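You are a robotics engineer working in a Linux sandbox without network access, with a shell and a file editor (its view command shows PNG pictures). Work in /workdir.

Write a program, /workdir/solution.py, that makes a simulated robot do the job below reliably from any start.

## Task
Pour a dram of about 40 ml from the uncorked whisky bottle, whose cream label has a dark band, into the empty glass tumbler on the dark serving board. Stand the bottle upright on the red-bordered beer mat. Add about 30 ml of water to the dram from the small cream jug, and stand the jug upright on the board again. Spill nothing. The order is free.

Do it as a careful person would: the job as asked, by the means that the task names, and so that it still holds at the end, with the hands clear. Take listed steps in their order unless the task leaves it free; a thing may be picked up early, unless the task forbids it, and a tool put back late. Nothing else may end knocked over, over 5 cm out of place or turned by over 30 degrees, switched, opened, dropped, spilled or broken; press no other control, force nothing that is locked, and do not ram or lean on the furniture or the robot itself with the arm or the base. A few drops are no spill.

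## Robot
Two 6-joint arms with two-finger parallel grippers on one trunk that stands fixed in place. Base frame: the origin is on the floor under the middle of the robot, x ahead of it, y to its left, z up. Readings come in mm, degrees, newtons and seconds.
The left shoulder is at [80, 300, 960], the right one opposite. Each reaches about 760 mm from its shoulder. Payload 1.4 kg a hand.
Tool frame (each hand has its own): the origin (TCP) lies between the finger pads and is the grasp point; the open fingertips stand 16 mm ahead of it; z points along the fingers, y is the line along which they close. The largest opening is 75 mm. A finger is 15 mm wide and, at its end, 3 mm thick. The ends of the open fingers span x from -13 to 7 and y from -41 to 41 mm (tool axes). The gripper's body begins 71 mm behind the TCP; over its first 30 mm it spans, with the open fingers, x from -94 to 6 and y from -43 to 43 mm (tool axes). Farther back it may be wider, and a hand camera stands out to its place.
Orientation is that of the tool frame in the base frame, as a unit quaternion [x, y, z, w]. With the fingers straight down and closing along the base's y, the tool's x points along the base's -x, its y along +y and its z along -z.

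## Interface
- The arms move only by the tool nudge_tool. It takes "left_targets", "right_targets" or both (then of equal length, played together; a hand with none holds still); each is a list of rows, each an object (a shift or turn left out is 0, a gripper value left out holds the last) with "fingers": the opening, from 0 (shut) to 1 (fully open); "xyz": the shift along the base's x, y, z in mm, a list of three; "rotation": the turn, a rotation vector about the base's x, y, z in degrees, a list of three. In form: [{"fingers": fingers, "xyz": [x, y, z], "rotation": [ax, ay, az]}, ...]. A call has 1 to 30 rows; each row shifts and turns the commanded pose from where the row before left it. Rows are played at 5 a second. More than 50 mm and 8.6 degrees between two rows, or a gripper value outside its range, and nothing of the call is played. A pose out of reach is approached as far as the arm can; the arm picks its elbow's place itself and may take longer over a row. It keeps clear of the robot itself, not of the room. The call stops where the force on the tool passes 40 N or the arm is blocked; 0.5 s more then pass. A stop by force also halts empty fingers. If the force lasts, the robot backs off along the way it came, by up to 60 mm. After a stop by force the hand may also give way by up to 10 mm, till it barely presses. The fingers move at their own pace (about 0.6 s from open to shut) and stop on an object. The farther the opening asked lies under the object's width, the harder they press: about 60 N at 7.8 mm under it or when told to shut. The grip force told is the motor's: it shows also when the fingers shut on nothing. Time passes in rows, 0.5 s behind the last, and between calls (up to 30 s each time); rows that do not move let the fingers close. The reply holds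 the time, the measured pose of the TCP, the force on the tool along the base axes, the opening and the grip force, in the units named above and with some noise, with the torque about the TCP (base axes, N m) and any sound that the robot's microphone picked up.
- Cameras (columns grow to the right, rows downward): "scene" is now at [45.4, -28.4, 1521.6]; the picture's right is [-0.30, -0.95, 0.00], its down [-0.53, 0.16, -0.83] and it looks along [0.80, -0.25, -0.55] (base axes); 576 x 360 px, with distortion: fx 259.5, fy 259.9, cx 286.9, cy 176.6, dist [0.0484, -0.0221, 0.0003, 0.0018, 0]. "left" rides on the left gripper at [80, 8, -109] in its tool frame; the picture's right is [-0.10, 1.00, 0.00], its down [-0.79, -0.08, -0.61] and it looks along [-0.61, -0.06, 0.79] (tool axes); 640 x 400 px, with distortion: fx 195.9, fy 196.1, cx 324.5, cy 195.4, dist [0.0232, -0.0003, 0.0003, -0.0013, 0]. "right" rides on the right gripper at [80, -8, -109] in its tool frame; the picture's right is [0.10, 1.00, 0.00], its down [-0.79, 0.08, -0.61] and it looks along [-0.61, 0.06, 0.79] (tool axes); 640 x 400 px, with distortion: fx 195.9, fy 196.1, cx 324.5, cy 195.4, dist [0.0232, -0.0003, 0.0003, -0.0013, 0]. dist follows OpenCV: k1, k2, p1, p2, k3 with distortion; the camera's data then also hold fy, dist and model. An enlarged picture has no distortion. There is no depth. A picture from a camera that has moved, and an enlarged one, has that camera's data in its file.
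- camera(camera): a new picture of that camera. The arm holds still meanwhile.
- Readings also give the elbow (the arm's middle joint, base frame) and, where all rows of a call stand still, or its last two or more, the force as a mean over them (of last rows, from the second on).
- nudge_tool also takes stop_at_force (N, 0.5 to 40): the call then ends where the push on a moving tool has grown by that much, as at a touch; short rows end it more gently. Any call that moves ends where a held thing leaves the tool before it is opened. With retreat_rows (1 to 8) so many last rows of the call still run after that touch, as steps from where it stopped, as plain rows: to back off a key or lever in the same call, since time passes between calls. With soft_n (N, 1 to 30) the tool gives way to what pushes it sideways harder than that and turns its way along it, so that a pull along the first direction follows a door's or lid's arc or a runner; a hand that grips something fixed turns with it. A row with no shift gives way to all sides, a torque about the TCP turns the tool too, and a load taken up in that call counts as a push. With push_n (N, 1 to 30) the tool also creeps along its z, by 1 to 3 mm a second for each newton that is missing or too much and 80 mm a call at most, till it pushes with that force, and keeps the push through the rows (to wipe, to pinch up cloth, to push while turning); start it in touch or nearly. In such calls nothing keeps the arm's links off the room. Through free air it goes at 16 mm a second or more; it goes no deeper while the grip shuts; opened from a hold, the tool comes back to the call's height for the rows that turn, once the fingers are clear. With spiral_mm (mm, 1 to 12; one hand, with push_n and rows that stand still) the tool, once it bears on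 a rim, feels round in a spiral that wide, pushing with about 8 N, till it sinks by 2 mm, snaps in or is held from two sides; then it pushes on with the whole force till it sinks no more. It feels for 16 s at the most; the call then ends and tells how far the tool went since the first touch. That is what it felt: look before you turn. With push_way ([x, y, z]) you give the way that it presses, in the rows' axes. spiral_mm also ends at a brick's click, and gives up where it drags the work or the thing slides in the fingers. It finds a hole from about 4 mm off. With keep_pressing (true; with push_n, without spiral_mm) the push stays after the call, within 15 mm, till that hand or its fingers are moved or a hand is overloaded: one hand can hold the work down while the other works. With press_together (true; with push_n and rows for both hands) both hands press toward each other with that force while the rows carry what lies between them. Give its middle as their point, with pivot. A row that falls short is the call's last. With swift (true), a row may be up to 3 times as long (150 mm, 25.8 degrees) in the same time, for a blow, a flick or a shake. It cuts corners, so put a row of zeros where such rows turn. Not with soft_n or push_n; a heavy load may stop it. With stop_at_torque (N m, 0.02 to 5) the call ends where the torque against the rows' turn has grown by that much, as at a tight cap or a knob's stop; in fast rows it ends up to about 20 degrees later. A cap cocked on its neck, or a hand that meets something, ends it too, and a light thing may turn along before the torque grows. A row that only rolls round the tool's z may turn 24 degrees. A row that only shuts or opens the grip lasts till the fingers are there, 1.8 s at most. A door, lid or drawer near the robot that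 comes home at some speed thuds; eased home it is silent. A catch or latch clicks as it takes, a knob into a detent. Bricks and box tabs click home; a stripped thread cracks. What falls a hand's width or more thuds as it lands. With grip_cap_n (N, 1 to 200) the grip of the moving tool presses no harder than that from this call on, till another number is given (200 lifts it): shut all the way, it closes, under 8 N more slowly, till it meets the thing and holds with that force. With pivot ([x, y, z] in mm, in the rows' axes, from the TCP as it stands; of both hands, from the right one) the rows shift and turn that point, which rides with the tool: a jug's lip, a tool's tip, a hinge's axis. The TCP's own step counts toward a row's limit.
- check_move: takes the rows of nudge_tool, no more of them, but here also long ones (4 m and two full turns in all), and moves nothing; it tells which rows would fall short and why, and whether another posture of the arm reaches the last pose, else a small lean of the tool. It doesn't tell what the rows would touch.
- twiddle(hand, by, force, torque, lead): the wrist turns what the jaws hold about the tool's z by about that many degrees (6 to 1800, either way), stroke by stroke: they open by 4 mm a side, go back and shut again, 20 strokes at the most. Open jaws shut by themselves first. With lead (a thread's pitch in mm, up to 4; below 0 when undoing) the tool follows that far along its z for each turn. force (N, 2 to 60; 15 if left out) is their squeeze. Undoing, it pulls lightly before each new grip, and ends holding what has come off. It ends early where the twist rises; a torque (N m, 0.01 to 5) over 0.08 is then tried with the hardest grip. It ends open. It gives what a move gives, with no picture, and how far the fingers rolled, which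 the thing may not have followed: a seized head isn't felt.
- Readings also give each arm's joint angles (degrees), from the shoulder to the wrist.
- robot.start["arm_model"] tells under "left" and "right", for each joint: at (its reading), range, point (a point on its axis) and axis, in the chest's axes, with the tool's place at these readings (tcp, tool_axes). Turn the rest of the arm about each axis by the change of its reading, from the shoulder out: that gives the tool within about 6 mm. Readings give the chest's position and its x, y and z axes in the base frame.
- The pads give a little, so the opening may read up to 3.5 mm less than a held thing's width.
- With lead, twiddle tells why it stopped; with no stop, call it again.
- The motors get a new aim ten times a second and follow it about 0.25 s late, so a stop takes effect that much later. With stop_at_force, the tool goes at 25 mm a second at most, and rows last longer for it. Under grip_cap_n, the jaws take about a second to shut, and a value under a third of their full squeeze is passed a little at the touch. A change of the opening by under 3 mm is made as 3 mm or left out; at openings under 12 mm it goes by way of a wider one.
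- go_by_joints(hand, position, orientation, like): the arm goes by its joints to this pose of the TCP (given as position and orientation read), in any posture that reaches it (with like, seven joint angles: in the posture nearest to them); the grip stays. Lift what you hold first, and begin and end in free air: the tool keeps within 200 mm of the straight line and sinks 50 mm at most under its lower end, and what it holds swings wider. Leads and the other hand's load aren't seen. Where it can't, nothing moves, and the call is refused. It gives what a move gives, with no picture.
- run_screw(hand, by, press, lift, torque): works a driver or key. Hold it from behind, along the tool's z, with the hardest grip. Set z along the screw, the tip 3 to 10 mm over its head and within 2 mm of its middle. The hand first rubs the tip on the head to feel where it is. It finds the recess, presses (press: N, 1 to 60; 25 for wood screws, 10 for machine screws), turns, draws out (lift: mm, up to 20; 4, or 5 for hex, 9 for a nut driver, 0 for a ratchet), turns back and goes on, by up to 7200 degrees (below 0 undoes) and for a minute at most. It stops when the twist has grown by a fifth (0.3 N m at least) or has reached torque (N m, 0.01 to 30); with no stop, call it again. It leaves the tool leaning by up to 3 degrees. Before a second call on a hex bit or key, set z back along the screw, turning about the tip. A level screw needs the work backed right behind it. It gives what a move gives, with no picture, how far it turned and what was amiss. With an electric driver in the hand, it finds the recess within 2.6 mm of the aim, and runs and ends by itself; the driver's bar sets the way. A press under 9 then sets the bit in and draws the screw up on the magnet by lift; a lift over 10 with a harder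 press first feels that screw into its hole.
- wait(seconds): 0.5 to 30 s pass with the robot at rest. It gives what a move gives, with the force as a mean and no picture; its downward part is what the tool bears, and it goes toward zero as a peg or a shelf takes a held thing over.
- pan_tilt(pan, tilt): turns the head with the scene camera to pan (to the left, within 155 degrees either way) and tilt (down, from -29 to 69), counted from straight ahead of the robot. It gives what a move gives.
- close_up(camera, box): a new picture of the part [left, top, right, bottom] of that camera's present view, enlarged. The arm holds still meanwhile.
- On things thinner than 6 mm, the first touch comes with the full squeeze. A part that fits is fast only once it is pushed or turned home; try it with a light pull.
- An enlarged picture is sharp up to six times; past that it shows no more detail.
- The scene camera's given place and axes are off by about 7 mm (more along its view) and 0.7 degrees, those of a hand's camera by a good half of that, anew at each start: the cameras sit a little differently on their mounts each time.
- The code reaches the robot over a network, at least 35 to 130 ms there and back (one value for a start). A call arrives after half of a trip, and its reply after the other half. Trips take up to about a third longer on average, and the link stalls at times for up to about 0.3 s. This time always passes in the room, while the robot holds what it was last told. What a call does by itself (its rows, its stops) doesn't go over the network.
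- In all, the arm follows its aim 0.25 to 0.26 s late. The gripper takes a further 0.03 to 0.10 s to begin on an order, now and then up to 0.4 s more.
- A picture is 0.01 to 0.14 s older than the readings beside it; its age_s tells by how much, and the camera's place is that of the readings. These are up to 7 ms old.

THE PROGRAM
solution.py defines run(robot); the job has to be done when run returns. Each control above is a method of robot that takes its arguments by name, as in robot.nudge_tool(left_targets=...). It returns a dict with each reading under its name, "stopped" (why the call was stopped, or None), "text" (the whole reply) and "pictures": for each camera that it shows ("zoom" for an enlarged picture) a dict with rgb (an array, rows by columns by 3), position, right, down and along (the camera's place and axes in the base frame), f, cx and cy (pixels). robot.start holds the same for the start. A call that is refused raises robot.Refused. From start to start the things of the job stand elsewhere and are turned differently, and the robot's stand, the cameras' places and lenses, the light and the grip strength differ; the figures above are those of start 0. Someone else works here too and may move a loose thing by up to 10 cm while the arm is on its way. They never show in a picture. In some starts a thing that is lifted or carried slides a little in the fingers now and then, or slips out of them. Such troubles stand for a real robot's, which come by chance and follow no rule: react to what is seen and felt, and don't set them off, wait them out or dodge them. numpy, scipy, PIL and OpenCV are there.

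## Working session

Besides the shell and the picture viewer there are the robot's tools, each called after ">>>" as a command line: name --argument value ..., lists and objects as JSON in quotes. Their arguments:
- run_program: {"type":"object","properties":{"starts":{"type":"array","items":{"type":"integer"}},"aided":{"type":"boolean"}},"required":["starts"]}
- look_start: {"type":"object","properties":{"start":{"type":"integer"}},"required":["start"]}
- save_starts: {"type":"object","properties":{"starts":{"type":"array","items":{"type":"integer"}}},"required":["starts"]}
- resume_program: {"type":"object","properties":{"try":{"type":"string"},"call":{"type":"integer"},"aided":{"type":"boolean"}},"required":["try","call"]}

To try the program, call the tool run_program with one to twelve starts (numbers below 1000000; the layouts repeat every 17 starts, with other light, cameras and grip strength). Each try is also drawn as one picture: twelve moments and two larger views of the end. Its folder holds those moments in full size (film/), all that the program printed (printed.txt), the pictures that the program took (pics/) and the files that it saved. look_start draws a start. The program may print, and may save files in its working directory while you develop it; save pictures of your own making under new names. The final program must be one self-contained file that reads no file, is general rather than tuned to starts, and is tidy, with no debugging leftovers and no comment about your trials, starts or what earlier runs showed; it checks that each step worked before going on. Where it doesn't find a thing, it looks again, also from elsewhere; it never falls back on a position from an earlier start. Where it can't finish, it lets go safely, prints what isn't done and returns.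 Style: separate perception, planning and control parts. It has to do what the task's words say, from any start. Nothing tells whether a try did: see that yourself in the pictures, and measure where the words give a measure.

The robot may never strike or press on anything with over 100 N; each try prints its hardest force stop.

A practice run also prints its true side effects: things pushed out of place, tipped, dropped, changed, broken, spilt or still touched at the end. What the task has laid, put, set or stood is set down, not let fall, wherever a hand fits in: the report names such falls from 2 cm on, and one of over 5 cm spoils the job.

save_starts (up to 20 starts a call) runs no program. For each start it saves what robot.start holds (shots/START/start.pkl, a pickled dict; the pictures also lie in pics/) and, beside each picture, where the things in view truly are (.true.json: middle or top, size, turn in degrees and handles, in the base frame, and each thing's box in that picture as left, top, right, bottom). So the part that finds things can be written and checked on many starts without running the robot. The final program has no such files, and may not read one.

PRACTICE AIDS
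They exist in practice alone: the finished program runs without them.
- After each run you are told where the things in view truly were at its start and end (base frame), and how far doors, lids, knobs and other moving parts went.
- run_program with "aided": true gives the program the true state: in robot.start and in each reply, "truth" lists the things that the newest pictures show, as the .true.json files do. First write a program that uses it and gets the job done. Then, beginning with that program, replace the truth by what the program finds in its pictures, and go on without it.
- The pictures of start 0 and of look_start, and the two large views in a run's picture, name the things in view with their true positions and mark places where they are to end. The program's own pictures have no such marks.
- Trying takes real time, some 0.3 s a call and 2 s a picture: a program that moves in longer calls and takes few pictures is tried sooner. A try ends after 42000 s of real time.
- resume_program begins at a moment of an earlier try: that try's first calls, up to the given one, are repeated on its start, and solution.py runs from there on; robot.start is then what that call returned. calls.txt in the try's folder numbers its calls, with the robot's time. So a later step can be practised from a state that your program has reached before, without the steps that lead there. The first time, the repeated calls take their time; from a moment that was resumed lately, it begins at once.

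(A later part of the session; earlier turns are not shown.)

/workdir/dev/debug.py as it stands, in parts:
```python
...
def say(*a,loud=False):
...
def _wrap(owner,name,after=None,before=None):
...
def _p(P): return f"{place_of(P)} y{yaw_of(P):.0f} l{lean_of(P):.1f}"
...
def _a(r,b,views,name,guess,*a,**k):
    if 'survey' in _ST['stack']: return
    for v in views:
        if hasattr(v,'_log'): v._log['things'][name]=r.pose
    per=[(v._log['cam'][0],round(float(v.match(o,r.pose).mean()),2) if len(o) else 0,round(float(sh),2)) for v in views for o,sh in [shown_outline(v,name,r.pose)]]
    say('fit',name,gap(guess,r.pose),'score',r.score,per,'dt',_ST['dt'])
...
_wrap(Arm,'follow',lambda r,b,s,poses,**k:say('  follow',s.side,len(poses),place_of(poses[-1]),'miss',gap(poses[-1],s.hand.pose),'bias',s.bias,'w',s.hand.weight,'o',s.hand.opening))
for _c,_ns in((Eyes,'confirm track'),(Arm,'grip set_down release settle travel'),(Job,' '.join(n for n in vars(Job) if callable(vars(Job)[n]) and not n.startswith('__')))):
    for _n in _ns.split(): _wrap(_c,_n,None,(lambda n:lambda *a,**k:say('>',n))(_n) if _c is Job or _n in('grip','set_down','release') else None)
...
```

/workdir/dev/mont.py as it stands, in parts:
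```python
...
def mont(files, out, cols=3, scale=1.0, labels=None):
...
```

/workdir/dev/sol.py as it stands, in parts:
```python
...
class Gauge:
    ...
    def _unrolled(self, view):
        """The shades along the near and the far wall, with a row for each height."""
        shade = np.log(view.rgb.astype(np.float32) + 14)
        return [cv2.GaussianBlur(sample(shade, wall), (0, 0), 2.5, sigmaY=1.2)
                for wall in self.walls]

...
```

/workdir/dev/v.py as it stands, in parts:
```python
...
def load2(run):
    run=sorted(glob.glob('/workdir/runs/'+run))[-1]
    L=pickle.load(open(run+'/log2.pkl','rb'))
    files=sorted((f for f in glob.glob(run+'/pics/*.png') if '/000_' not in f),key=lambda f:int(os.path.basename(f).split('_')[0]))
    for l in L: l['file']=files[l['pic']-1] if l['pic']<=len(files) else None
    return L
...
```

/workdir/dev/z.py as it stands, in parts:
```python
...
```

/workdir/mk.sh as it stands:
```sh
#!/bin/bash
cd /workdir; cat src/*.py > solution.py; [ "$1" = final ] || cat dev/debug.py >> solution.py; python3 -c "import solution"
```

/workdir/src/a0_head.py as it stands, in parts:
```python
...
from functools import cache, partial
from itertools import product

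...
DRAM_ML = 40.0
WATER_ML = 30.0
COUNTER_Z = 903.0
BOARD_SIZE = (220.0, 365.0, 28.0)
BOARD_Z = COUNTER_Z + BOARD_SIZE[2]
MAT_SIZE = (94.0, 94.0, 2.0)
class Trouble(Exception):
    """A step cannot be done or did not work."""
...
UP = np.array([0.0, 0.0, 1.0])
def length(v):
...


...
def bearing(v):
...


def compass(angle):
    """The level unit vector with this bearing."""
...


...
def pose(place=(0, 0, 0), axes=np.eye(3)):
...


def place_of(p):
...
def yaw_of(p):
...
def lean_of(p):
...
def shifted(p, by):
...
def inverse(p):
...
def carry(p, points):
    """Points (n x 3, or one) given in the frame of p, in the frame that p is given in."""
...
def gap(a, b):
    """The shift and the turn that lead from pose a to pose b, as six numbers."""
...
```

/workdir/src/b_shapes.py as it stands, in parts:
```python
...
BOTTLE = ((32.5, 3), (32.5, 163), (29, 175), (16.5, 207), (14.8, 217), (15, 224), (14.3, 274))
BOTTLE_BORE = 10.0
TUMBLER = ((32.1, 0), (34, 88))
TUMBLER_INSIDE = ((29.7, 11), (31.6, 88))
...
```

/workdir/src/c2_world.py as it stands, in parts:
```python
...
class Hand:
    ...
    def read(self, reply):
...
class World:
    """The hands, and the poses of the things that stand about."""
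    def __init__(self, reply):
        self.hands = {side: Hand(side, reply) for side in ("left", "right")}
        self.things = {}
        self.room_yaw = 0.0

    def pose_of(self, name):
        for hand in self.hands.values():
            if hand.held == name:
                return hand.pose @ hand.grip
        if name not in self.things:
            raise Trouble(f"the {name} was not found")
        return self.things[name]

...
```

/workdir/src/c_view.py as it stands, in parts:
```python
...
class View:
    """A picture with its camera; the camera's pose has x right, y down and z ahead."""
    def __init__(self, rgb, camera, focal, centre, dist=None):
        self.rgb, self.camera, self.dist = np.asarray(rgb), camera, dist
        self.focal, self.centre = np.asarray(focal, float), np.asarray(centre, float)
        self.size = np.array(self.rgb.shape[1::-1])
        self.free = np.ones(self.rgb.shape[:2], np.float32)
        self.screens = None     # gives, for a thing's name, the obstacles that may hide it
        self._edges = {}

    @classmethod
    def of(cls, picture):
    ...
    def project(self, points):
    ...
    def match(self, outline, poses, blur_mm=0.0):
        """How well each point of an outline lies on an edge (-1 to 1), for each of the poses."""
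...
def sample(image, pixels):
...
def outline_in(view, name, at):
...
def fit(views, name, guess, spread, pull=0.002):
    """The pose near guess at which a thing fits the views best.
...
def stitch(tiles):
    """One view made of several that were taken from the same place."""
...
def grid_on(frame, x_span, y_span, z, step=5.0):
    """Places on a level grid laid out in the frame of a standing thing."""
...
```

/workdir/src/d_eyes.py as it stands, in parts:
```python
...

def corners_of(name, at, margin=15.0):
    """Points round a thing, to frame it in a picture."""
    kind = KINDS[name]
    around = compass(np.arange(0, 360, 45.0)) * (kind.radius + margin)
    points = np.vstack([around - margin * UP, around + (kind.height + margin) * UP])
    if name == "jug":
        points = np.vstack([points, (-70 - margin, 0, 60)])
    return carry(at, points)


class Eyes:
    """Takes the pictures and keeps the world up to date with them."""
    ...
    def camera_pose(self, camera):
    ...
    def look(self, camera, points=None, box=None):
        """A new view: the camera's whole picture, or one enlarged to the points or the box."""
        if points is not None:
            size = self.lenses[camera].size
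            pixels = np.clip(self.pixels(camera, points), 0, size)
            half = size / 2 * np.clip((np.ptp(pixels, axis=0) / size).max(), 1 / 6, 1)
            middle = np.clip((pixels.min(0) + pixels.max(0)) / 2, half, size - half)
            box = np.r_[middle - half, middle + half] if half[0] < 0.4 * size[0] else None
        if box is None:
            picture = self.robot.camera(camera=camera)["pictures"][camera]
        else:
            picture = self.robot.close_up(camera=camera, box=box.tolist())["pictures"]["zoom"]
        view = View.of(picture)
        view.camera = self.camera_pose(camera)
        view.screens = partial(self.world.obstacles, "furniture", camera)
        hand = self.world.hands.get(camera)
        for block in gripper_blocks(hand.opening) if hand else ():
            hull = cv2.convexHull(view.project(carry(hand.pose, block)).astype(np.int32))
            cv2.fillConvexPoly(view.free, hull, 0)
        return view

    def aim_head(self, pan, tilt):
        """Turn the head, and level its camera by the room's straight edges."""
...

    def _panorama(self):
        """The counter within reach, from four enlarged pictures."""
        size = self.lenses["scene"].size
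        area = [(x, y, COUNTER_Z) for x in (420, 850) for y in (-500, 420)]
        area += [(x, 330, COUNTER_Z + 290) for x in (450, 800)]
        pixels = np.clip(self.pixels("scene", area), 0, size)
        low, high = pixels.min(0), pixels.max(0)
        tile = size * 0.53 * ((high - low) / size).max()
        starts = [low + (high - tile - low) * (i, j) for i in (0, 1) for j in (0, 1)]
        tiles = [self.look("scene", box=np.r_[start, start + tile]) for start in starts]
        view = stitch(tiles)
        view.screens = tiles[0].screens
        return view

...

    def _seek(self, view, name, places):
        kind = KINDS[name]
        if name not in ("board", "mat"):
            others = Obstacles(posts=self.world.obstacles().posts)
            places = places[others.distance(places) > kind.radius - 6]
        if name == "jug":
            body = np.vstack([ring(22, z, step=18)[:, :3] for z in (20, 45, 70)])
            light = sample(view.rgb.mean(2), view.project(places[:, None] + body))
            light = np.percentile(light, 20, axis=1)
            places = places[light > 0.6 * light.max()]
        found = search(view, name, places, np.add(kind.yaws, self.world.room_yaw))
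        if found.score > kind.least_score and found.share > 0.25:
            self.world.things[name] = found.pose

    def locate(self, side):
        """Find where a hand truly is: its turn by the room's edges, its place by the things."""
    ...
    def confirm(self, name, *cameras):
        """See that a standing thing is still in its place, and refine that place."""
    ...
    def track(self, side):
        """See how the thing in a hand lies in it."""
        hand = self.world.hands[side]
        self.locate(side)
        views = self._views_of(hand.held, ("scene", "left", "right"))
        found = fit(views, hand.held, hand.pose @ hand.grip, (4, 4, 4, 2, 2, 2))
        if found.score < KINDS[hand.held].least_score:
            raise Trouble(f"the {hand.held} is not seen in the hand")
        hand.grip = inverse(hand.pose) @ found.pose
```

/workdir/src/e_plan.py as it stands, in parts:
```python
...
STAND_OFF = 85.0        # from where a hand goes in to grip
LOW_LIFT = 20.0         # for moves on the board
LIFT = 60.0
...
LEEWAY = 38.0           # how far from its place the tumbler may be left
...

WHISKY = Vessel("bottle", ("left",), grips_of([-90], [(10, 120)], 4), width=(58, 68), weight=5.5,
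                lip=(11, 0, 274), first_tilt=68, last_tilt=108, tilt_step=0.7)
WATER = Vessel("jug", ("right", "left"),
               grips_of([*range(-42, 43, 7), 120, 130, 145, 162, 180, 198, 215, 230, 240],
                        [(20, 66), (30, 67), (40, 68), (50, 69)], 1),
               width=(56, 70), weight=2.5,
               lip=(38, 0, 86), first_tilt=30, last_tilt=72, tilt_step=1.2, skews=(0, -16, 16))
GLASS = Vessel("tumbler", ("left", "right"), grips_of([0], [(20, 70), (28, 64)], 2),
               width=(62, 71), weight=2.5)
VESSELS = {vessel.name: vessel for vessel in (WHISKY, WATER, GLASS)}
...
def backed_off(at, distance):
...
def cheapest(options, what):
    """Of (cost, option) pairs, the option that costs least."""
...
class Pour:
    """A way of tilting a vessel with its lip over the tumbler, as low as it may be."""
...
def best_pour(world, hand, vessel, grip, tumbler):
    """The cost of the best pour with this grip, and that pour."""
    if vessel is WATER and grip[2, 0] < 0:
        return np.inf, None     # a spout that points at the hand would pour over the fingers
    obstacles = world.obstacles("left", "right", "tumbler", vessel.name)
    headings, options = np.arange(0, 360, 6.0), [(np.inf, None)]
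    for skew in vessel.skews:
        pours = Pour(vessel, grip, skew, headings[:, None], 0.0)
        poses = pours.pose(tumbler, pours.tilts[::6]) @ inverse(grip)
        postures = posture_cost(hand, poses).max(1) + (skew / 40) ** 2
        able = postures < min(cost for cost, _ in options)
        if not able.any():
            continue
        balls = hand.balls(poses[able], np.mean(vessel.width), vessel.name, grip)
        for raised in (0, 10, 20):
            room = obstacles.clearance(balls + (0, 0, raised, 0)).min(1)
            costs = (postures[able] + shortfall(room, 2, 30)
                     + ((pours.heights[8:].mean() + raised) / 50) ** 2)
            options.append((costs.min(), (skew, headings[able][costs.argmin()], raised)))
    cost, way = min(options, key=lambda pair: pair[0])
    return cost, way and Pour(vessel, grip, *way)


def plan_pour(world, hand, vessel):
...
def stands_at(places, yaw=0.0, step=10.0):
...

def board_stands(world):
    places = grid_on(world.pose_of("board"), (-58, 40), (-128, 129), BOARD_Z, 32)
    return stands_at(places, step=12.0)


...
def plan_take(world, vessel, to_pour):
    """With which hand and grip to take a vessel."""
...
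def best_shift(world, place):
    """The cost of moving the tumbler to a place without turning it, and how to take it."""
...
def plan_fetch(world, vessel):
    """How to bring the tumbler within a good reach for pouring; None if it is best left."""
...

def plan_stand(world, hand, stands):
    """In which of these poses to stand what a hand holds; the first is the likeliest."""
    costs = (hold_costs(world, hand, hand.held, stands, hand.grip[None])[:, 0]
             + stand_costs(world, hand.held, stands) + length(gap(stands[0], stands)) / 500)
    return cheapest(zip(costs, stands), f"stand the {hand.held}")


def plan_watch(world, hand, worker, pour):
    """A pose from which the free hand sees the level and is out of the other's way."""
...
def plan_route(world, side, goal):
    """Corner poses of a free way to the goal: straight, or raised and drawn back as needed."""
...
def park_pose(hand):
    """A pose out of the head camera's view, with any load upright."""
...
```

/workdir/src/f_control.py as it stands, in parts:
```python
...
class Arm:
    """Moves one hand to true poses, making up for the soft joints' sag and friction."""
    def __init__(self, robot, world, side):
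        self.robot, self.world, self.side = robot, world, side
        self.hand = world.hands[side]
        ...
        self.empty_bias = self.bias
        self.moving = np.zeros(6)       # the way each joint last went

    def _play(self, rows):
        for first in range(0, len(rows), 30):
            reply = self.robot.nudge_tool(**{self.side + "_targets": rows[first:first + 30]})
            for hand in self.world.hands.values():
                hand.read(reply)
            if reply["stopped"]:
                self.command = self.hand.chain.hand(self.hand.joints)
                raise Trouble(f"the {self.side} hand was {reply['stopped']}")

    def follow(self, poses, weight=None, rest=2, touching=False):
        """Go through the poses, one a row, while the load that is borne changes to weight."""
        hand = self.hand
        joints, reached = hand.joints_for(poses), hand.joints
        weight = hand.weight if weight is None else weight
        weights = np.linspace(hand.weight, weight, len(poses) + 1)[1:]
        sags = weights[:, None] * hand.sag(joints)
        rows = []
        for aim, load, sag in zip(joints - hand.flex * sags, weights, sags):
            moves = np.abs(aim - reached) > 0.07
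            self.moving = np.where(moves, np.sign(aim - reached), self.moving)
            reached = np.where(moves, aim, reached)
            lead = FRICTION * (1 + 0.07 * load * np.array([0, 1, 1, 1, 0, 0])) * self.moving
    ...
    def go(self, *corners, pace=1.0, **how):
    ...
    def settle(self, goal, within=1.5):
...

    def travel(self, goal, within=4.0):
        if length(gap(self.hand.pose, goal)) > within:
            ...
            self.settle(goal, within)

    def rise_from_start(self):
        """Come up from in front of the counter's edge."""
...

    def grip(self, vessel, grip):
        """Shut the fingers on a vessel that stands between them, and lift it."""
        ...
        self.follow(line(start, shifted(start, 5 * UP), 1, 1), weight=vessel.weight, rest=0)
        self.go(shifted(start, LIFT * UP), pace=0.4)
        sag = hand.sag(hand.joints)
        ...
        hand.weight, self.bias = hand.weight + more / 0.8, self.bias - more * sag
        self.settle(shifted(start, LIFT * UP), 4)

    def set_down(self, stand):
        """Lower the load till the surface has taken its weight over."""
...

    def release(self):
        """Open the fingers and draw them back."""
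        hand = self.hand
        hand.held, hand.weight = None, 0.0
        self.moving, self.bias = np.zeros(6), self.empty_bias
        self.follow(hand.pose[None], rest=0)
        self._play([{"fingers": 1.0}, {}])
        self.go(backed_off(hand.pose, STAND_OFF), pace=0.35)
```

```bash
cd /workdir && cat > src/d2_gauge.py <<'E'
# ======================================================================================
# Perception: how much is in the tumbler
# ======================================================================================

class Gauge:
    """Reads the level through the tumbler's wall, with a hand's camera that holds still.

    A calm surface meets the near wall in a light line. A stirred one is measured by how far
    up the far wall the picture has changed since it was last calm.
    """

    STEP = 0.25
    HEIGHTS = np.arange(4, 56, STEP)
    RADII = np.interp(HEIGHTS, *np.transpose(TUMBLER_INSIDE)[::-1])
    VOLUMES = (HEIGHTS - TUMBLER_INSIDE[0][1]) * np.pi * RADII * TUMBLER_INSIDE[0][0] / 1000

    def __init__(self, eyes, side):
        self.eyes, self.side = eyes, side
        tumbler = eyes.world.pose_of("tumbler")
        self.frame = corners_of("tumbler", shifted(tumbler, 15 * UP), 30)
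        view = eyes.look(side, self.frame)
        self.tumbler = fit([view], "tumbler", tumbler, (2, 2, 0, 0, 0, 0)).pose
        self.outline = outline_in(view, "tumbler", self.tumbler)
        self.clearness = view.match(self.outline, self.tumbler, 1.0).mean()
        near = bearing(view.eye - place_of(self.tumbler))
        axis = place_of(self.tumbler) + self.HEIGHTS[:, None, None] * UP
        self.walls = [view.project(axis + np.multiply.outer(self.RADII, compass(around)))
                      for around in (near + np.arange(-50, 51), near + np.arange(130, 231))]
        self.calm_wall, self.calm_volume, self.history = None, 0.0, []

    def _unrolled(self):
        """A new picture's time, and the shades along the near and the far wall in it."""
        view = self.eyes.look(self.side, self.frame)
        if view.match(self.outline, self.tumbler, 1.0).mean() < 0.45 * self.clearness:
            raise Trouble("the tumbler is not seen where it stood")
        shade = np.log(view.rgb.astype(np.float32) + 14)
        return view.time, *(cv2.GaussianBlur(sample(shade, wall), (0, 0), 2.5, sigmaY=1.2)
                            for wall in self.walls)

    def _line(self, near):
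        """The volume by the surface's line on the near wall; 0 if there is no such line."""
        edge = np.percentile(np.gradient(near[..., 1], self.STEP, axis=0), 35, axis=1)
        edge[self.VOLUMES < 5] = 0
        return self.VOLUMES[edge.argmax()] if edge.max() > 0.12 else 0.0

    def _change(self, far):
        """The volume by the top of what has changed on the far wall."""
        change = cv2.GaussianBlur(far - self.calm_wall, (0, 0), 1.5)
        above = self.HEIGHTS > 44
        change = length(change - np.median(change[above], axis=0))
        changed = change > max(0.1, 3 * np.median(change[above]))
        lowest = np.searchsorted(self.VOLUMES, self.calm_volume - 14)
        gain = np.cumsum(changed[lowest:].mean(1) - 0.45)
        return self.VOLUMES[lowest + gain.argmax()] if gain.max() > 1 else None

    def calm(self):
        """Wait till the level stands, and give the volume."""
        volumes = []
        for _ in range(10):
            self.eyes.robot.wait(seconds=0.6)
            _, near, far = self._unrolled()
            volumes.append(self._line(near))
            if len(volumes) >= 3 and np.ptp(volumes[-3:]) < 1:
                self.calm_wall, self.calm_volume, self.history = far, volumes[-1], []
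                return self.calm_volume
        raise Trouble("the level in the tumbler cannot be read")

    def filling(self):
        """The volume now and its growth in ml a second; the growth is None before any flow."""
        time, near, far = self._unrolled()
        line, top = self._line(near), self._change(far)
        if line > self.calm_volume + 1 and (top is None or abs(top - line) < 8):
            top = line
        if top is None:
            self.calm_wall, self.history = 0.8 * self.calm_wall + 0.2 * far, []
            return self.calm_volume, None
        self.history.append((time, max(top, self.calm_volume)))
        times, volumes = np.transpose([(t - time, v) for t, v in self.history if t > time - 5])
        spread = times - times.mean()
        growth = max(spread @ volumes / (spread @ spread + 3), 0.0)
        return np.median(volumes - growth * times), growth


E
python3 - <<'E'
p='src/c_view.py'; s=open(p).read()
s=s.replace("        self._edges = {}\n","        self.time = 0.0\n        self._edges = {}\n",1); open(p,'w').write(s)
p='src/b_shapes.py'; s=open(p).read()
s=s.replace("BOTTLE_BORE = 10.0\n",""); open(p,'w').write(s)
p='src/d_eyes.py'; s=open(p).read()
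s=s.replace('''            picture = self.robot.camera(camera=camera)["pictures"][camera]
        else:
            picture = self.robot.close_up(camera=camera, box=box.tolist())["pictures"]["zoom"]
        view = View.of(picture)
        view.camera = self.camera_pose(camera)
''','''            reply = self.robot.camera(camera=camera)
        else:
            reply = self.robot.close_up(camera=camera, box=box.tolist())
        view = View.of(reply["pictures"][camera if box is None else "zoom"])
        view.camera, view.time = self.camera_pose(camera), reply["time_s"]
''')
a=s.index("    def _panorama"); b=s.index("    def _seek")
s=s[:a]+'''    def panorama(self, camera):
        """The counter within reach, from four enlarged pictures."""
        size = self.lenses[camera].size
        area = [(x, y, COUNTER_Z) for x in (420, 850) for y in (-500, 420)]
        area += [(x, 330, COUNTER_Z + 290) for x in (450, 800)]
        pixels = np.clip(self.pixels(camera, area), 0, size)
        low, high = pixels.min(0), pixels.max(0)
        tile = size * 0.53 * ((high - low) / size).max()
        starts = [low + (high - tile - low) * (i, j) for i in (0, 1) for j in (0, 1)]
        tiles = [self.look(camera, box=np.r_[start, start + tile])
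                 for start in np.clip(starts, 0, size - tile)]
        view = stitch(tiles)
        view.screens = tiles[0].screens
        return view

    def survey(self):
        """Find anew everything that is not in a hand; the hands must be out of the view."""
        view, things = self.panorama("scene"), self.world.things
        things.clear()
        self._seek(view, "board", grid_on(pose(), (500, 780), (-400, 100), COUNTER_Z))
        board = fit([view], "board", self.world.pose_of("board"), (9, 5, 9, 0, 0, 0.7), 0).pose
        raised = (COUNTER_Z - place_of(board)[2]) * UP
        view.camera = self.scene_camera = shifted(self.scene_camera, raised)
        things["board"] = shifted(board, raised)
        self.seek_missing(view)

    def seek_missing(self, view):
        board, x, y = self.world.pose_of("board"), BOARD_SIZE[0] / 2, BOARD_SIZE[1] / 2
        on_board = grid_on(board, (10 - x, x - 9), (10 - y, y - 9), BOARD_Z)
        on_counter = grid_on(board, (-x - 45, x + 40), (y + 25, y + 450), COUNTER_Z)
        for name, areas in (("jug", (on_board, on_counter)), ("bottle", (on_counter, on_board)),
                            ("jar", (on_board,)), ("tumbler", (on_board, on_counter)),
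                            ("dasher", (on_board,)), ("mat", (on_counter,))):
            for places in areas:
                if not self.world.knows(name):
                    self._seek(view, name, places)

'''+s[b:]
s=s.replace('''        found = fit(views, hand.held, hand.pose @ hand.grip, (4, 4, 4, 2, 2, 2))
        if found.score''','''        found = max((fit(views, hand.held, hand.pose @ hand.grip, spread)
                     for spread in ((4, 4, 4, 2, 2, 2), (9, 9, 12, 6, 6, 6))),
                    key=lambda f: f.score - length(gap(hand.pose @ hand.grip, f.pose)) / 400)
        if found.score''')
open(p,'w').write(s)
p='src/c2_world.py'; s=open(p).read()
s=s.replace('''    def pose_of(self, name):
''','''    def knows(self, name):
        return name in self.things or any(hand.held == name for hand in self.hands.values())

    def pose_of(self, name):
'''); open(p,'w').write(s)
p='src/f_control.py'; s=open(p).read()
s=s.replace('''            if reply["stopped"]:
                self.command = self.hand.chain.hand(self.hand.joints)
                raise Trouble(f"the {self.side} hand was {reply['stopped']}")
''','''            if reply["stopped"]:
                self.command = self.hand.chain.hand(self.hand.joints)
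            self._check_hold()
            if reply["stopped"]:
                raise Trouble(f"the {self.side} hand was {reply['stopped']}")

    def _check_hold(self):
        name = self.hand.held
        if name and self.hand.opening < VESSELS[name].width[0]:
            self._unload()
            raise Trouble(f"the {name} slipped out of the fingers")

    def _unload(self):
        self.hand.held, self.hand.weight = None, 0.0
        self.moving, self.bias = np.zeros(6), self.empty_bias
''')
a=s.index("    def travel"); b=s.index("    def rise_from")
s=s[:a]+'''    def travel(self, goal, within=4.0, check=None):
        """Go to the goal by a free way; stop for the check a hand's breadth before it."""
        if length(gap(self.hand.pose, goal)) < within:
            return
        route = plan_route(self.world, self.side, goal)
        if check:
            leg, halt = next((k, p) for k, ends in enumerate(zip([self.hand.pose, *route], route))
                             for p in line(*ends, 10, 90) if length(gap(p, goal)[:3]) < 90)
            self.go(*route[:leg], halt)
            check()
            route = route[leg:]
        self.go(*route)
        self.settle(goal, within)

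'''+s[b:]
s=s.replace("self.go(shifted(start, LIFT * UP), pace=0.4)","self.go(shifted(start, lift * UP), pace=0.4)").replace("self.settle(shifted(start, LIFT * UP), 4)","self.settle(shifted(start, lift * UP), 4)").replace("def grip(self, vessel, grip):","def grip(self, vessel, grip, lift):")
a=s.index("    def release")
s=s[:a]+'''    def release(self):
        """Open the fingers and draw them back."""
        self._unload()
        self.follow(self.hand.pose[None], rest=0)
        self._play([{"fingers": 1.0}, {}])
        self.go(backed_off(self.hand.pose, STAND_OFF), pace=0.35)
        self.reached_in = False


'''
s=s.replace("""        self.moving = np.zeros(6)       # the way each joint last went
""","""        self.moving = np.zeros(6)       # the way each joint last went
        self.reached_in = False         # whether something may stand between the fingers
""")
open(p,'w').write(s)
E
cat > src/g_job.py <<'E'
class Dispenser:
    """Tilts a vessel over the tumbler step by step, as the gauge tells."""

    RUN_ON = 0.9        # seconds for which the flow lasts once the tilting back is ordered
    STEP_TIME = 1.3     # seconds that a step takes
    NEAR_ENOUGH = 3.0

    def __init__(self, arm, eyes, gauge, pour):
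        self.arm, self.eyes, self.gauge, self.pour = arm, eyes, gauge, pour
        self.tilt = self.tracked_at = pour.vessel.first_tilt

    def _hold(self, tilt):
        return self.pour.pose(self.arm.world.pose_of("tumbler"), tilt) @ inverse(self.arm.hand.grip)

    def _tilt_to(self, tilt, step, rise=0.0):
        tilts = np.linspace(self.tilt, tilt, int(abs(tilt - self.tilt) / step) + 2)[1:]
        self.tilt = tilt
        self.arm.follow(shifted(self._hold(tilts), rise * UP))

    def _aim(self):
        self.eyes.track(self.arm.side)
        self.arm.settle(self._hold(self.tilt), 3)
        self.tracked_at = self.tilt

    def _run_till(self, target):
        """Tilt on till the tumbler will hold the target once the flow has run out."""
        vessel = self.pour.vessel
        for picture in count(1):
            volume, growth = self.gauge.filling()
            if growth is None:
                if abs(self.tilt - self.tracked_at) > 8:
                    self._aim()
                step = vessel.tilt_step
            elif volume + growth * self.RUN_ON >= target:
                return
            elif picture % 3 or volume + growth * (self.RUN_ON + self.STEP_TIME) >= target:
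                continue
            else:
                step = vessel.tilt_step * (0.6 if growth < 3 else 0.2)
            if self.tilt >= vessel.last_tilt:
                raise Trouble(f"no more comes out of the {vessel.name}")
            self._tilt_to(self.tilt + step, 2)

    def fill_to(self, target):
        """Pour, measure and top up; the vessel ends tilted back in any case."""
        try:
            self._aim()
            while self.gauge.calm() < target - self.NEAR_ENOUGH:
                self._run_till(target)
                self._tilt_to(self.tilt - 7, 4, rise=3)
        finally:
            if self.arm.hand.held:
                self._tilt_to(self.pour.vessel.first_tilt, 2.5, rise=8)


# ======================================================================================
# The job
# ======================================================================================

class Job:
    MOST_ROUNDS = 22

    def __init__(self, robot):
        self.world = World(robot.start)
        self.eyes = Eyes(robot, self.world)
        self.arms = {side: Arm(robot, self.world, side) for side in self.world.hands}
        self.poured = set()
        self.water_mark = None      # the volume at which there is enough water
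        self.homes = {}             # where things stood when they were first taken

    def work(self):
        """Look, do the first thing that is left, and so on till nothing is."""
        for _ in range(self.MOST_ROUNDS):
            try:
                self.look_round()
                left = self.left_to_do()
                if not left:
                    print("The dram is poured and watered; the bottle and the jug are put away.")
                    return
                next(iter(left.values()))()
            except Trouble as trouble:
                print(f"Looking again, as {trouble}.")
        self.give_up()

    def left_to_do(self):
        steps = {}
        if WHISKY not in self.poured:
            steps["pour the whisky"] = partial(self.serve, WHISKY)
        if not self.stands_on("bottle", "mat", MAT_SIZE, 34):
            steps["stand the bottle on the beer mat"] = partial(self.put_away, WHISKY)
        if WATER not in self.poured:
            steps["add the water"] = partial(self.serve, WATER)
        if not self.stands_on("jug", "board", BOARD_SIZE, 25):
            steps["stand the jug on the board"] = partial(self.put_away, WATER)
        if not self.tumbler_is_home():
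            steps["put the tumbler back"] = partial(self.put_away, GLASS)
        return steps

    def stands_on(self, name, base, size, margin):
        things = self.world.things
        if name not in things or base not in things:
            return False
        place = place_of(inverse(things[base]) @ things[name])
        return bool(np.all(np.abs(place[:2]) < np.divide(size[:2], 2) - margin))

    def tumbler_is_home(self):
        at = self.world.things.get("tumbler")
        return at is not None and length(gap(at, self.homes.get("tumbler", at))[:3]) < LEEWAY

    def busy_arm(self):
        return next((arm for arm in self.arms.values() if arm.hand.held), None)

    def clear_hands(self):
        for arm in sorted(self.arms.values(), key=lambda a: place_of(a.hand.pose)[0]):
            if arm.reached_in and not arm.hand.held:
                arm.release()
            arm.travel(park_pose(arm.hand), within=25)

    def look_round(self):
        if self.eyes.scene_camera is None:
            for arm in self.arms.values():
                arm.rise_from_start()
            self.eyes.aim_head(0, 42)
        self.clear_hands()
        self.eyes.survey()
        for side in self.arms:
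            self.eyes.locate(side)

    def find(self, name):
        """A thing's pose; what the head has not seen is sought with the hands' cameras."""
        for arm in self.arms.values():
            if not self.world.knows(name) and not arm.hand.held:
                self.eyes.seek_missing(self.eyes.panorama(arm.side))
        return self.world.pose_of(name)

    def serve(self, vessel):
        """Pour from a vessel and put it away, or make one move that prepares for that."""
        world, arm = self.world, self.busy_arm()
        tumbler = self.find("tumbler")
        self.find(vessel.name)
        if not arm:
            fetch = plan_fetch(world, vessel)
            take = fetch or plan_take(world, vessel, to_pour=True)
            arm = self.pick_up(GLASS if fetch else vessel, take)
            if take.move_to is not None:
                self.stand(arm, take.move_to)
                return
        hand = arm.hand
        if hand.held == vessel.name and best_pour(world, hand, vessel, hand.grip, tumbler)[1]:
            self.pour(vessel, arm)
        self.put_away(VESSELS[hand.held])

    def pick_up(self, vessel, take):
        arm, world = self.arms[take.side], self.world
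        world.things[vessel.name] = take.at

        def sight(*cameras):
            self.eyes.locate(take.side)
            self.eyes.confirm(vessel.name, take.side, *cameras)
            return world.things[vessel.name] @ inverse(take.grip)

        arm.travel(backed_off(take.at @ inverse(take.grip), STAND_OFF), check=partial(sight, "scene"))
        for distance in (45, 0):
            goal = backed_off(sight(), distance)
            arm.reached_in = distance == 0
            arm.go(goal, pace=0.3)
            arm.settle(goal)
        at = world.things[vessel.name]
        self.homes.setdefault(vessel.name, at)
        arm.grip(vessel, inverse(arm.hand.pose) @ at, LIFT if take.move_to is None else LOW_LIFT)
        self.eyes.track(take.side)
        return arm

    def pour(self, vessel, arm):
        world, hand = self.world, arm.hand
        watcher = next(other for other in self.arms.values() if other is not arm)

        def sight():
            self.eyes.locate(watcher.side)
            self.eyes.confirm("tumbler", watcher.side, "scene")

        pour = plan_pour(world, hand, vessel)
        watcher.travel(plan_watch(world, watcher.hand, hand, pour), check=sight)
        sight()
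        start = pour.pose(world.pose_of("tumbler"), vessel.first_tilt) @ inverse(hand.grip)
        arm.travel(shifted(start, 12 * UP), check=sight)
        sight()
        gauge = Gauge(self.eyes, watcher.side)
        if vessel is WATER and self.water_mark is None:
            if gauge.calm() < DRAM_ML / 2:
                raise Trouble("the dram is not seen in the tumbler")
            self.water_mark = gauge.calm_volume + WATER_ML
        target = DRAM_ML if vessel is WHISKY else self.water_mark
        Dispenser(arm, self.eyes, gauge, pour).fill_to(target)
        self.poured.add(vessel)
        print(f"The tumbler holds {gauge.calm_volume:.0f} ml after pouring from the {vessel.name}.")

    def put_away(self, vessel):
        arm = self.busy_arm()
        if arm:
            vessel = VESSELS[arm.hand.held]
        self.find(vessel.name)
        if vessel is WHISKY:
            if not self.world.knows("mat"):
                self.look_round()
            stands = stands_at(carry(self.find("mat"), MAT_SIZE[2] * UP), -100)
        elif vessel is WATER:
            stands = board_stands(self.world, self.homes.get("jug"))
        else:
            stands = stands_at(place_of(self.homes["tumbler"]), yaw_of(self.homes["tumbler"]))
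        arm = arm or self.pick_up(vessel, plan_return(self.world, vessel, stands))
        self.stand(arm, plan_stand(self.world, arm.hand, stands))

    def stand(self, arm, stand):
        world, hand = self.world, arm.hand
        height = np.clip(gap(stand, hand.pose @ hand.grip)[2], LOW_LIFT, LIFT)
        arm.travel(shifted(stand, height * UP) @ inverse(hand.grip))
        self.eyes.track(arm.side)
        if hand.held == "bottle":
            self.eyes.confirm("mat", "scene", "left", "right")
        arm.set_down(stand)
        world.things[hand.held] = stand
        arm.release()

    def give_up(self):
        print("Not done: " + "; ".join(self.left_to_do()) + ".")


def run(robot):
    Job(robot).work()
E
python3 - <<'E'
p='src/a0_head.py'; s=open(p).read()
s=s.replace("from itertools import product","from itertools import count, product"); open(p,'w').write(s)
p='src/e_plan.py'; s=open(p).read()
s=s.replace('''def board_stands(world):
    places = grid_on(world.pose_of("board"), (-58, 40), (-128, 129), BOARD_Z, 32)
    return stands_at(places, step=12.0)
''','''def board_stands(world, first=None):
    """Poses in which to stand the jug on the board, beginning with first if that is one."""
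    places = grid_on(world.pose_of("board"), (-58, 40), (-128, 129), BOARD_Z, 32)
    stands = stands_at(places, step=12.0)
    on_board = first is not None and place_of(first)[2] > BOARD_Z - 1
    return np.vstack([first[None], stands]) if on_board else stands
''')
s=s.replace('''def plan_stand(''','''def plan_return(world, vessel, stands):
    """How to take a vessel that is only to be stood elsewhere."""
    if vessel is GLASS:
        return cheapest([best_shift(world, place_of(stands[0]))], "put the tumbler back")
    return plan_take(world, vessel, to_pour=False)


def plan_stand(''')
s=s.replace("    return cost, way and Pour(vessel, grip, *way)","    return cost, Pour(vessel, grip, *way) if np.isfinite(cost) else None")
open(p,'w').write(s)
p='dev/debug.py'; s=open(p).read()
s=s.replace("for _c,_ns in((Eyes,'confirm track')","""_wrap(globals(),'plan_fetch',lambda r,b,*a:say('fetch',r and (r.side,_p(r.move_to)),'dt',_ST['dt']))
_wrap(Gauge,'__init__')
_wrap(Gauge,'_line',lambda r,b,*a:_ST.update(line=r))
_wrap(Gauge,'_change',lambda r,b,*a:_ST.update(top=r))
_wrap(Gauge,'calm',lambda r,b,*a:say('calm',r))
_wrap(Gauge,'filling',lambda r,b,*a:r[1] is None or say('fill line',_ST['line'],'top',_ST['top'],'->',*r))
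_wrap(Dispenser,'_tilt_to',lambda r,b,s,t,*a,**k:say('tilt',t,'is',lean_of(s.arm.hand.pose@s.arm.hand.grip)))
for _c,_ns in((Eyes,'confirm track')""")
s=s.replace("(Job,' '.join(n for n in vars(Job) if callable(vars(Job)[n]) and not n.startswith('__')))","(Job,'look_round pick_up pour put_away stand give_up')")
s=s.replace("if 'survey' in _ST['stack']: return","if 'search' in _ST['stack'] or 'survey' in _ST['stack']: return")
open(p,'w').write(s)
E
./mk.sh
```

```text
(no output)
```

>>> run_program --starts '[4,1,9]'

```text
start 4: the program ran to its end; ended at 10 s after 5 calls; force stops 0; side effects: none; picture: runs/015_start4/film.png
truly, at the start (base frame, mm): 
truly, at the end (base frame, mm): whisky bottle middle [569.0, 83.0, 1040.0], turned 125.0 degrees; medium tumbler middle [555.0, -79.0, 975.0], turned -103.0 degrees; beer mat middle [539.0, 203.0, 904.0], turned 28.0 degrees; water jug middle [543.0, -207.0, 974.0], turned -129.0 degrees; glass jar middle [545.0, -328.0, 1006.0], turned -89.0 degrees; cork stopper middle [531.0, 314.0, 919.0], turned -89.0 degrees; serving board middle [592.0, -200.0, 917.0], turned -89.0 degrees; dasher top middle [641.0, -136.0, 1034.0], turned -89.0 degrees; dasher bottle middle [641.0, -136.0, 978.0], turned -89.0 degrees
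things
                   ~~~~~~~~~~~~~^^^^^^^^^
  File "solution.py", line 947, in panorama
    tiles = [self.look(camera, box=np.r_[start, start + tile])
             ~~~~~~~~~^^^^^^^^^^^^^^^^^^^^^^^^^^^^^^^^^^^^^^^^
  File "solution.py", line 1742, in g
    try: r=f(*a,**k)
           ~^^^^^^^^
  File "solution.py", line 921, in look
    view.camera, view.time = self.camera_pose(camera), reply["time_s"]
                                                       ~~~~~^^^^^^^^^^
KeyError: 'time_s'

start 1: the program ran to its end; ended at 11 s after 5 calls; force stops 0; side effects: none; picture: runs/015_start1/film.png
truly, at the start (base frame, mm): 
truly, at the end (base frame, mm): whisky bottle middle [584.0, 121.0, 1040.0], turned 122.0 degrees; medium tumbler middle [596.0, -145.0, 975.0], turned -126.0 degrees; beer mat middle [709.0, 111.0, 904.0], turned 144.0 degrees; water jug middle [553.0, -254.0, 974.0], turned -97.0 degrees; serving board top [615.0, -278.0, 931.0], turned -97.0 degrees; glass jar middle [550.0, -398.0, 1006.0], turned -97.0 degrees; serving board middle [615.0, -278.0, 917.0], turned -97.0 degrees; cork stopper middle [627.0, 239.0, 919.0], turned -97.0 degrees; dasher top middle [672.0, -221.0, 1034.0], turned -97.0 degrees; dasher bottle middle [672.0, -221.0, 978.0], turned -97.0 degrees
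things
                   ~~~~~~~~~~~~~^^^^^^^^^
  File "solution.py", line 947, in panorama
    tiles = [self.look(camera, box=np.r_[start, start + tile])
             ~~~~~~~~~^^^^^^^^^^^^^^^^^^^^^^^^^^^^^^^^^^^^^^^^
  File "solution.py", line 1742, in g
    try: r=f(*a,**k)
           ~^^^^^^^^
  File "solution.py", line 921, in look
    view.camera, view.time = self.camera_pose(camera), reply["time_s"]
                                                       ~~~~~^^^^^^^^^^
KeyError: 'time_s'

start 9: the program ran to its end; ended at 10 s after 5 calls; force stops 0; side effects: none; picture: runs/015_start9/film.png
truly, at the start (base frame, mm): whisky bottle middle [505.0, 135.0, 1040.0], turned 164.0 degrees; medium tumbler middle [572.0, 8.0, 975.0], turned 166.0 degrees; beer mat middle [645.0, 279.0, 904.0], turned -36.0 degrees; water jug middle [538.0, -122.0, 974.0], turned -86.0 degrees; serving board top [604.0, -134.0, 931.0], turned -86.0 degrees; cork stopper middle [520.0, 377.0, 919.0], turned -86.0 degrees; glass jar middle [563.0, -264.0, 1006.0], turned -86.0 degrees; serving board middle [604.0, -134.0, 917.0], turned -86.0 degrees; top bar drawer middle [658.0, 531.0, 752.0], slid to 0.0 (shut 0.0, open 415.0); pint glass middle [711.0, 160.0, 713.0], turned -86.0 degrees; dasher bottle middle [650.0, -68.0, 978.0], turned -86.0 degrees; second bar drawer middle [658.0, 531.0, 615.0], slid to 0.0 (shut 0.0, open 415.0); dasher top middle [650.0, -68.0, 1034.0], turned -86.0 degrees
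truly, at the end (base frame, mm): whisky bottle middle [505.0, 135.0, 1040.0], turned 164.0 degrees; medium tumbler middle [572.0, 8.0, 975.0], turned 166.0 degrees; beer mat middle [645.0, 279.0, 904.0], turned -36.0 degrees; water jug middle [538.0, -122.0, 974.0], turned -86.0 degrees; serving board top [604.0, -134.0, 931.0], turned -86.0 degrees; cork stopper middle [520.0, 377.0, 919.0], turned -86.0 degrees; glass jar middle [563.0, -264.0, 1006.0], turned -86.0 degrees; serving board middle [604.0, -134.0, 917.0], turned -86.0 degrees
truly, parts that move: top bar drawer slides from 0 (shut) to 415 (open) mm: 0 at the start, 0 to 0 on the way, 0 at the end; second bar drawer slides from 0 (shut) to 415 (open) mm: 0 at the start, 0 to 0 on the way, 0 at the end
things
                   ~~~~~~~~~~~~~^^^^^^^^^
  File "solution.py", line 947, in panorama
    tiles = [self.look(camera, box=np.r_[start, start + tile])
             ~~~~~~~~~^^^^^^^^^^^^^^^^^^^^^^^^^^^^^^^^^^^^^^^^
  File "solution.py", line 1742, in g
    try: r=f(*a,**k)
           ~^^^^^^^^
  File "solution.py", line 921, in look
    view.camera, view.time = self.camera_pose(camera), reply["time_s"]
                                                       ~~~~~^^^^^^^^^^
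KeyError: 'time_s'
```

```bash
cd /workdir && python3 - <<'E'
p='src/c_view.py'; s=open(p).read()
s=s.replace("        self.time = 0.0\n",""); open(p,'w').write(s)
p='src/d_eyes.py'; s=open(p).read()
s=s.replace('view.camera, view.time = self.camera_pose(camera), reply["time_s"]','view.camera = self.camera_pose(camera)\n        self.world.time += PICTURE_TIME')
s=s.replace('def corners_of','PICTURE_TIME = 0.15      # seconds\n\n\ndef corners_of',1); open(p,'w').write(s)
p='src/d2_gauge.py'; s=open(p).read()
s=s.replace("A new picture's time, and the shades along the near and the far wall in it.","The shades along the near and the far wall in a new picture, a row for each height.")
s=s.replace("""        return view.time, *(cv2.GaussianBlur(sample(shade, wall), (0, 0), 2.5, sigmaY=1.2)
                            for wall in self.walls)""","""        return [cv2.GaussianBlur(sample(shade, wall), (0, 0), 2.5, sigmaY=1.2)
                for wall in self.walls]""")
s=s.replace("_, near, far = self._unrolled()","near, far = self._unrolled()").replace("time, near, far = self._unrolled()\n        line, top = self._line(near), self._change(far)","near, far = self._unrolled()\n        time, line, top = self.eyes.world.time, self._line(near), self._change(far)")
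s=s.replace("self.eyes.robot.wait(seconds=0.6)","self.eyes.world.read(self.eyes.robot.wait(seconds=0.6))")
open(p,'w').write(s)
p='src/c2_world.py'; s=open(p).read()
s=s.replace("""        self.room_yaw = 0.0

""","""        self.room_yaw = 0.0
        self.time = reply["time_s"]

    def read(self, reply):
        self.time = reply["time_s"]
        for hand in self.hands.values():
            hand.read(reply)

"""); open(p,'w').write(s)
p='src/f_control.py'; s=open(p).read()
s=s.replace("""            for hand in self.world.hands.values():
                hand.read(reply)
""","""            self.world.read(reply)
"""); open(p,'w').write(s)
p='src/e_plan.py'; s=open(p).read()
s=s.replace("[(10, 120)]","[(10, 126)]"); open(p,'w').write(s)
E
./mk.sh
```

```text
(no output)
```

>>> run_program --starts '[4]'

```text
start 4: the program ran to its end; ended at 15 s after 10 calls; force stops 0; side effects: none; picture: runs/016_start4/film.png
truly, at the start (base frame, mm): 
truly, at the end (base frame, mm): whisky bottle middle [569.0, 83.0, 1040.0], turned 125.0 degrees; medium tumbler middle [555.0, -79.0, 975.0], turned -103.0 degrees; beer mat middle [539.0, 203.0, 904.0], turned 28.0 degrees; water jug middle [543.0, -207.0, 974.0], turned -129.0 degrees; serving board top [592.0, -200.0, 931.0], turned -89.0 degrees; glass jar middle [545.0, -328.0, 1006.0], turned -89.0 degrees; cork stopper middle [531.0, 314.0, 919.0], turned -89.0 degrees; serving board middle [592.0, -200.0, 917.0], turned -89.0 degrees; dasher top middle [641.0, -136.0, 1034.0], turned -89.0 degrees; dasher bottle middle [641.0, -136.0, 978.0], turned -89.0 degrees
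y", line 1723, in run
    Job(robot).work()
    ~~~~~~~~~~~~~~~^^
  File "solution.py", line 1573, in work
    next(iter(left.values()))()
    ~~~~~~~~~~~~~~~~~~~~~~~~~^^
  File "solution.py", line 1636, in serve
    take = fetch or plan_take(world, vessel, to_pour=True)
                    ~~~~~~~~~^^^^^^^^^^^^^^^^^^^^^^^^^^^^^
  File "solution.py", line 1756, in g
    if after: after(r,b,*a,**k)
              ~~~~~^^^^^^^^^^^^
TypeError: <lambda>() got an unexpected keyword argument 'to_pour'
```

```bash
cd /workdir && sed -i 's/lambda r,b,\*a:/lambda r,b,*a,**k:/g' dev/debug.py && ./mk.sh && (python3 -m pyflakes solution.py 2>&1 | head -5)
```

```text
python3.13: No module named pyflakes
```

>>> run_program --starts '[4]'

```text
start 4: the program ran to its end; ended at 343 s after 424 calls; force stops 0; side effects: none; picture: runs/017_start4/film.png
truly, at the start (base frame, mm): 
truly, at the end (base frame, mm): whisky bottle middle [535.0, 203.0, 1042.0], turned 136.0 degrees; medium tumbler middle [555.0, -79.0, 975.0], turned -103.0 degrees; beer mat middle [539.0, 203.0, 904.0], turned 28.0 degrees; water jug middle [541.0, -208.0, 974.0], turned -136.0 degrees; serving board top [592.0, -200.0, 931.0], turned -89.0 degrees; glass jar middle [545.0, -328.0, 1006.0], turned -89.0 degrees; cork stopper middle [531.0, 314.0, 919.0], turned -89.0 degrees; serving board middle [592.0, -200.0, 917.0], turned -89.0 degrees; dasher top middle [641.0, -136.0, 1034.0], turned -89.0 degrees; dasher bottle middle [641.0, -136.0, 978.0], turned -89.0 degrees
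truly, parts that move: top bar drawer slides from 0 (shut) to 415 (open) mm: 0 at the start, 0 to 0 on the way, 0 at the end
The tumbler holds 42 ml after pouring from the bottle.
The tumbler holds 69 ml after pouring from the jug.
The dram is poured and watered; the bottle and the jug are put away.
```

```bash
cd /workdir/dev && cat > pl.py <<'E'
# pl.py runglob... : plots of gauge traces
import sys,glob,re,numpy as np,cv2
from mont import mont
ims=[];labs=[]
for run in sorted(sum((glob.glob('/workdir/runs/'+a) for a in sys.argv[1:]),[])):
    segs=[]
    for l in open(run+'/trace.txt'):
        w=l.split()
        if w[2:4]==['>','pour']: segs.append([])
        if segs and w[2] in('fill','calm','tilt'): segs[-1].append(w)
    for S in segs:
        F=[w for w in S if w[2]=='fill']
        if not F: continue
        t1=float(S[-1][1]); t0=float(F[0][1])-4; W,H=470,260; im=np.full((H,W,3),255,np.uint8); k=W/(t1-t0)
        X=lambda t:int((float(t)-t0)*k); Y=lambda v:int(H-10-float(v)*3)
        for v in range(0,81,10): cv2.line(im,(0,Y(v)),(W,Y(v)),(150,150,150) if v in(40,70) else (225,225,225))
        for t in np.arange(t0,t1,5): cv2.line(im,(X(t),H-8),(X(t),H),(0,0,0))
        tm=max(float(w[3]) for w in S if w[2]=='tilt')
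        for w in S:
            x=X(w[1])
            if w[2]=='calm': cv2.circle(im,(x,Y(w[3])),5,(0,0,0),2)
            if w[2]=='tilt': cv2.drawMarker(im,(x,Y(75+4*(float(w[5])-tm))),(0,150,255),0,5)
            if w[2]=='fill':
                cv2.circle(im,(x,Y(w[4])),2,(255,0,0),-1); cv2.circle(im,(x,Y(w[8])),1,(0,0,255),-1)
                if w[6]!='None': cv2.circle(im,(x,Y(w[6])),2,(0,170,0),-1)
        ims.append(im); labs.append(run[14:]+f' max{tm:.0f} '+','.join(w[3][:-3] for w in S if w[2]=='calm'))
for im,l in zip(ims,labs): cv2.putText(im,l,(3,14),0,.5,(0,0,0),1,cv2.LINE_AA); im[:,-1]=0; im[-1]=0
mont(ims,'m2.png',min(4,len(ims)),1,['']*len(ims))
E
python3 pl.py 017_start4; grep -E "calm|> pour|TROUBLE" ../runs/017_start4/trace.txt; grep fill ../runs/017_start4/trace.txt | awk '{print $1}' | tr '\n' ' '
```

```text
 29   36.3 > pour
 57   59.8 calm 0.00
172  132.1 calm 26.53
220  158.6 calm 42.09
266  224.2 > pour
289  243.7 calm 41.38
300  251.2 calm 41.38
399  302.2 calm 68.55
152 154 155 156 158 159 160 162 163 164 165 191 192 193 195 196 197 199 200 201 203 204 205 207 208 209 211 344 345 347 348 349 351 352 353 355 356 357 359 360 361 363 364 365 367 368 369 371 372 373 375 376 377 379 380 381 383 384 385 387 388 389 390 391 392 
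```

View /workdir/dev/m2.png

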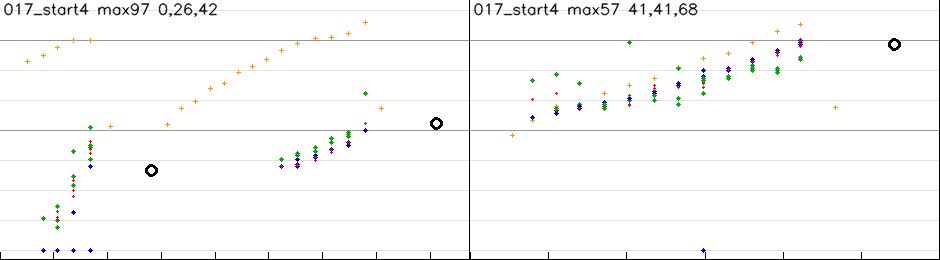

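```bash
cd /workdir/dev && python3 z.py 017_start4 6 320,460,185,68 155 163 172 196 208 220 344 352 364 376 388 399; grep -E "^(15[0-9]|16[0-6]) " ../runs/017_start4/trace.txt | grep -v follow; sed -n '160,170p' ../runs/017_start4/calls.txt | cut -c1-60
```

```text
151  122.0 tilt 94.60 is 94.41
152  122.0 fill line 0.00 top 10.42 -> 10.42 0.00
153  123.3 tilt 95.02 is 95.10
154  123.3 fill line 0.00 top 14.61 -> 12.98 0.71
155  123.3 fill line 0.00 top 9.73 -> 10.84 0.29
156  123.3 fill line 0.00 top 7.64 -> 10.08 0.00
157  124.8 tilt 95.44 is 95.72
158  124.8 fill line 0.00 top 24.42 -> 17.72 2.60
159  124.8 fill line 12.52 top 21.61 -> 19.91 3.22
160  124.8 fill line 0.00 top 32.88 -> 23.20 4.77
161  126.4 tilt 95.58 is 95.69
162  126.4 fill line 0.00 top 34.29 -> 32.32 5.45
163  126.4 fill line 0.00 top 35.00 -> 34.43 5.72
164  126.4 fill line 27.94 top 30.06 -> 33.41 5.24
165  126.4 fill line 0.00 top 40.67 -> 36.18 5.74
166  128.3 tilt 88.58 is 88.49
160 125.2 s close_up
161 126.4 s nudge_tool
162 126.5 s close_up
163 126.6 s close_up
164 126.8 s close_up
165 126.9 s close_up
166 128.3 s nudge_tool
167 129.5 s wait
168 129.6 s close_up
169 130.8 s wait
170 130.9 s close_up
```

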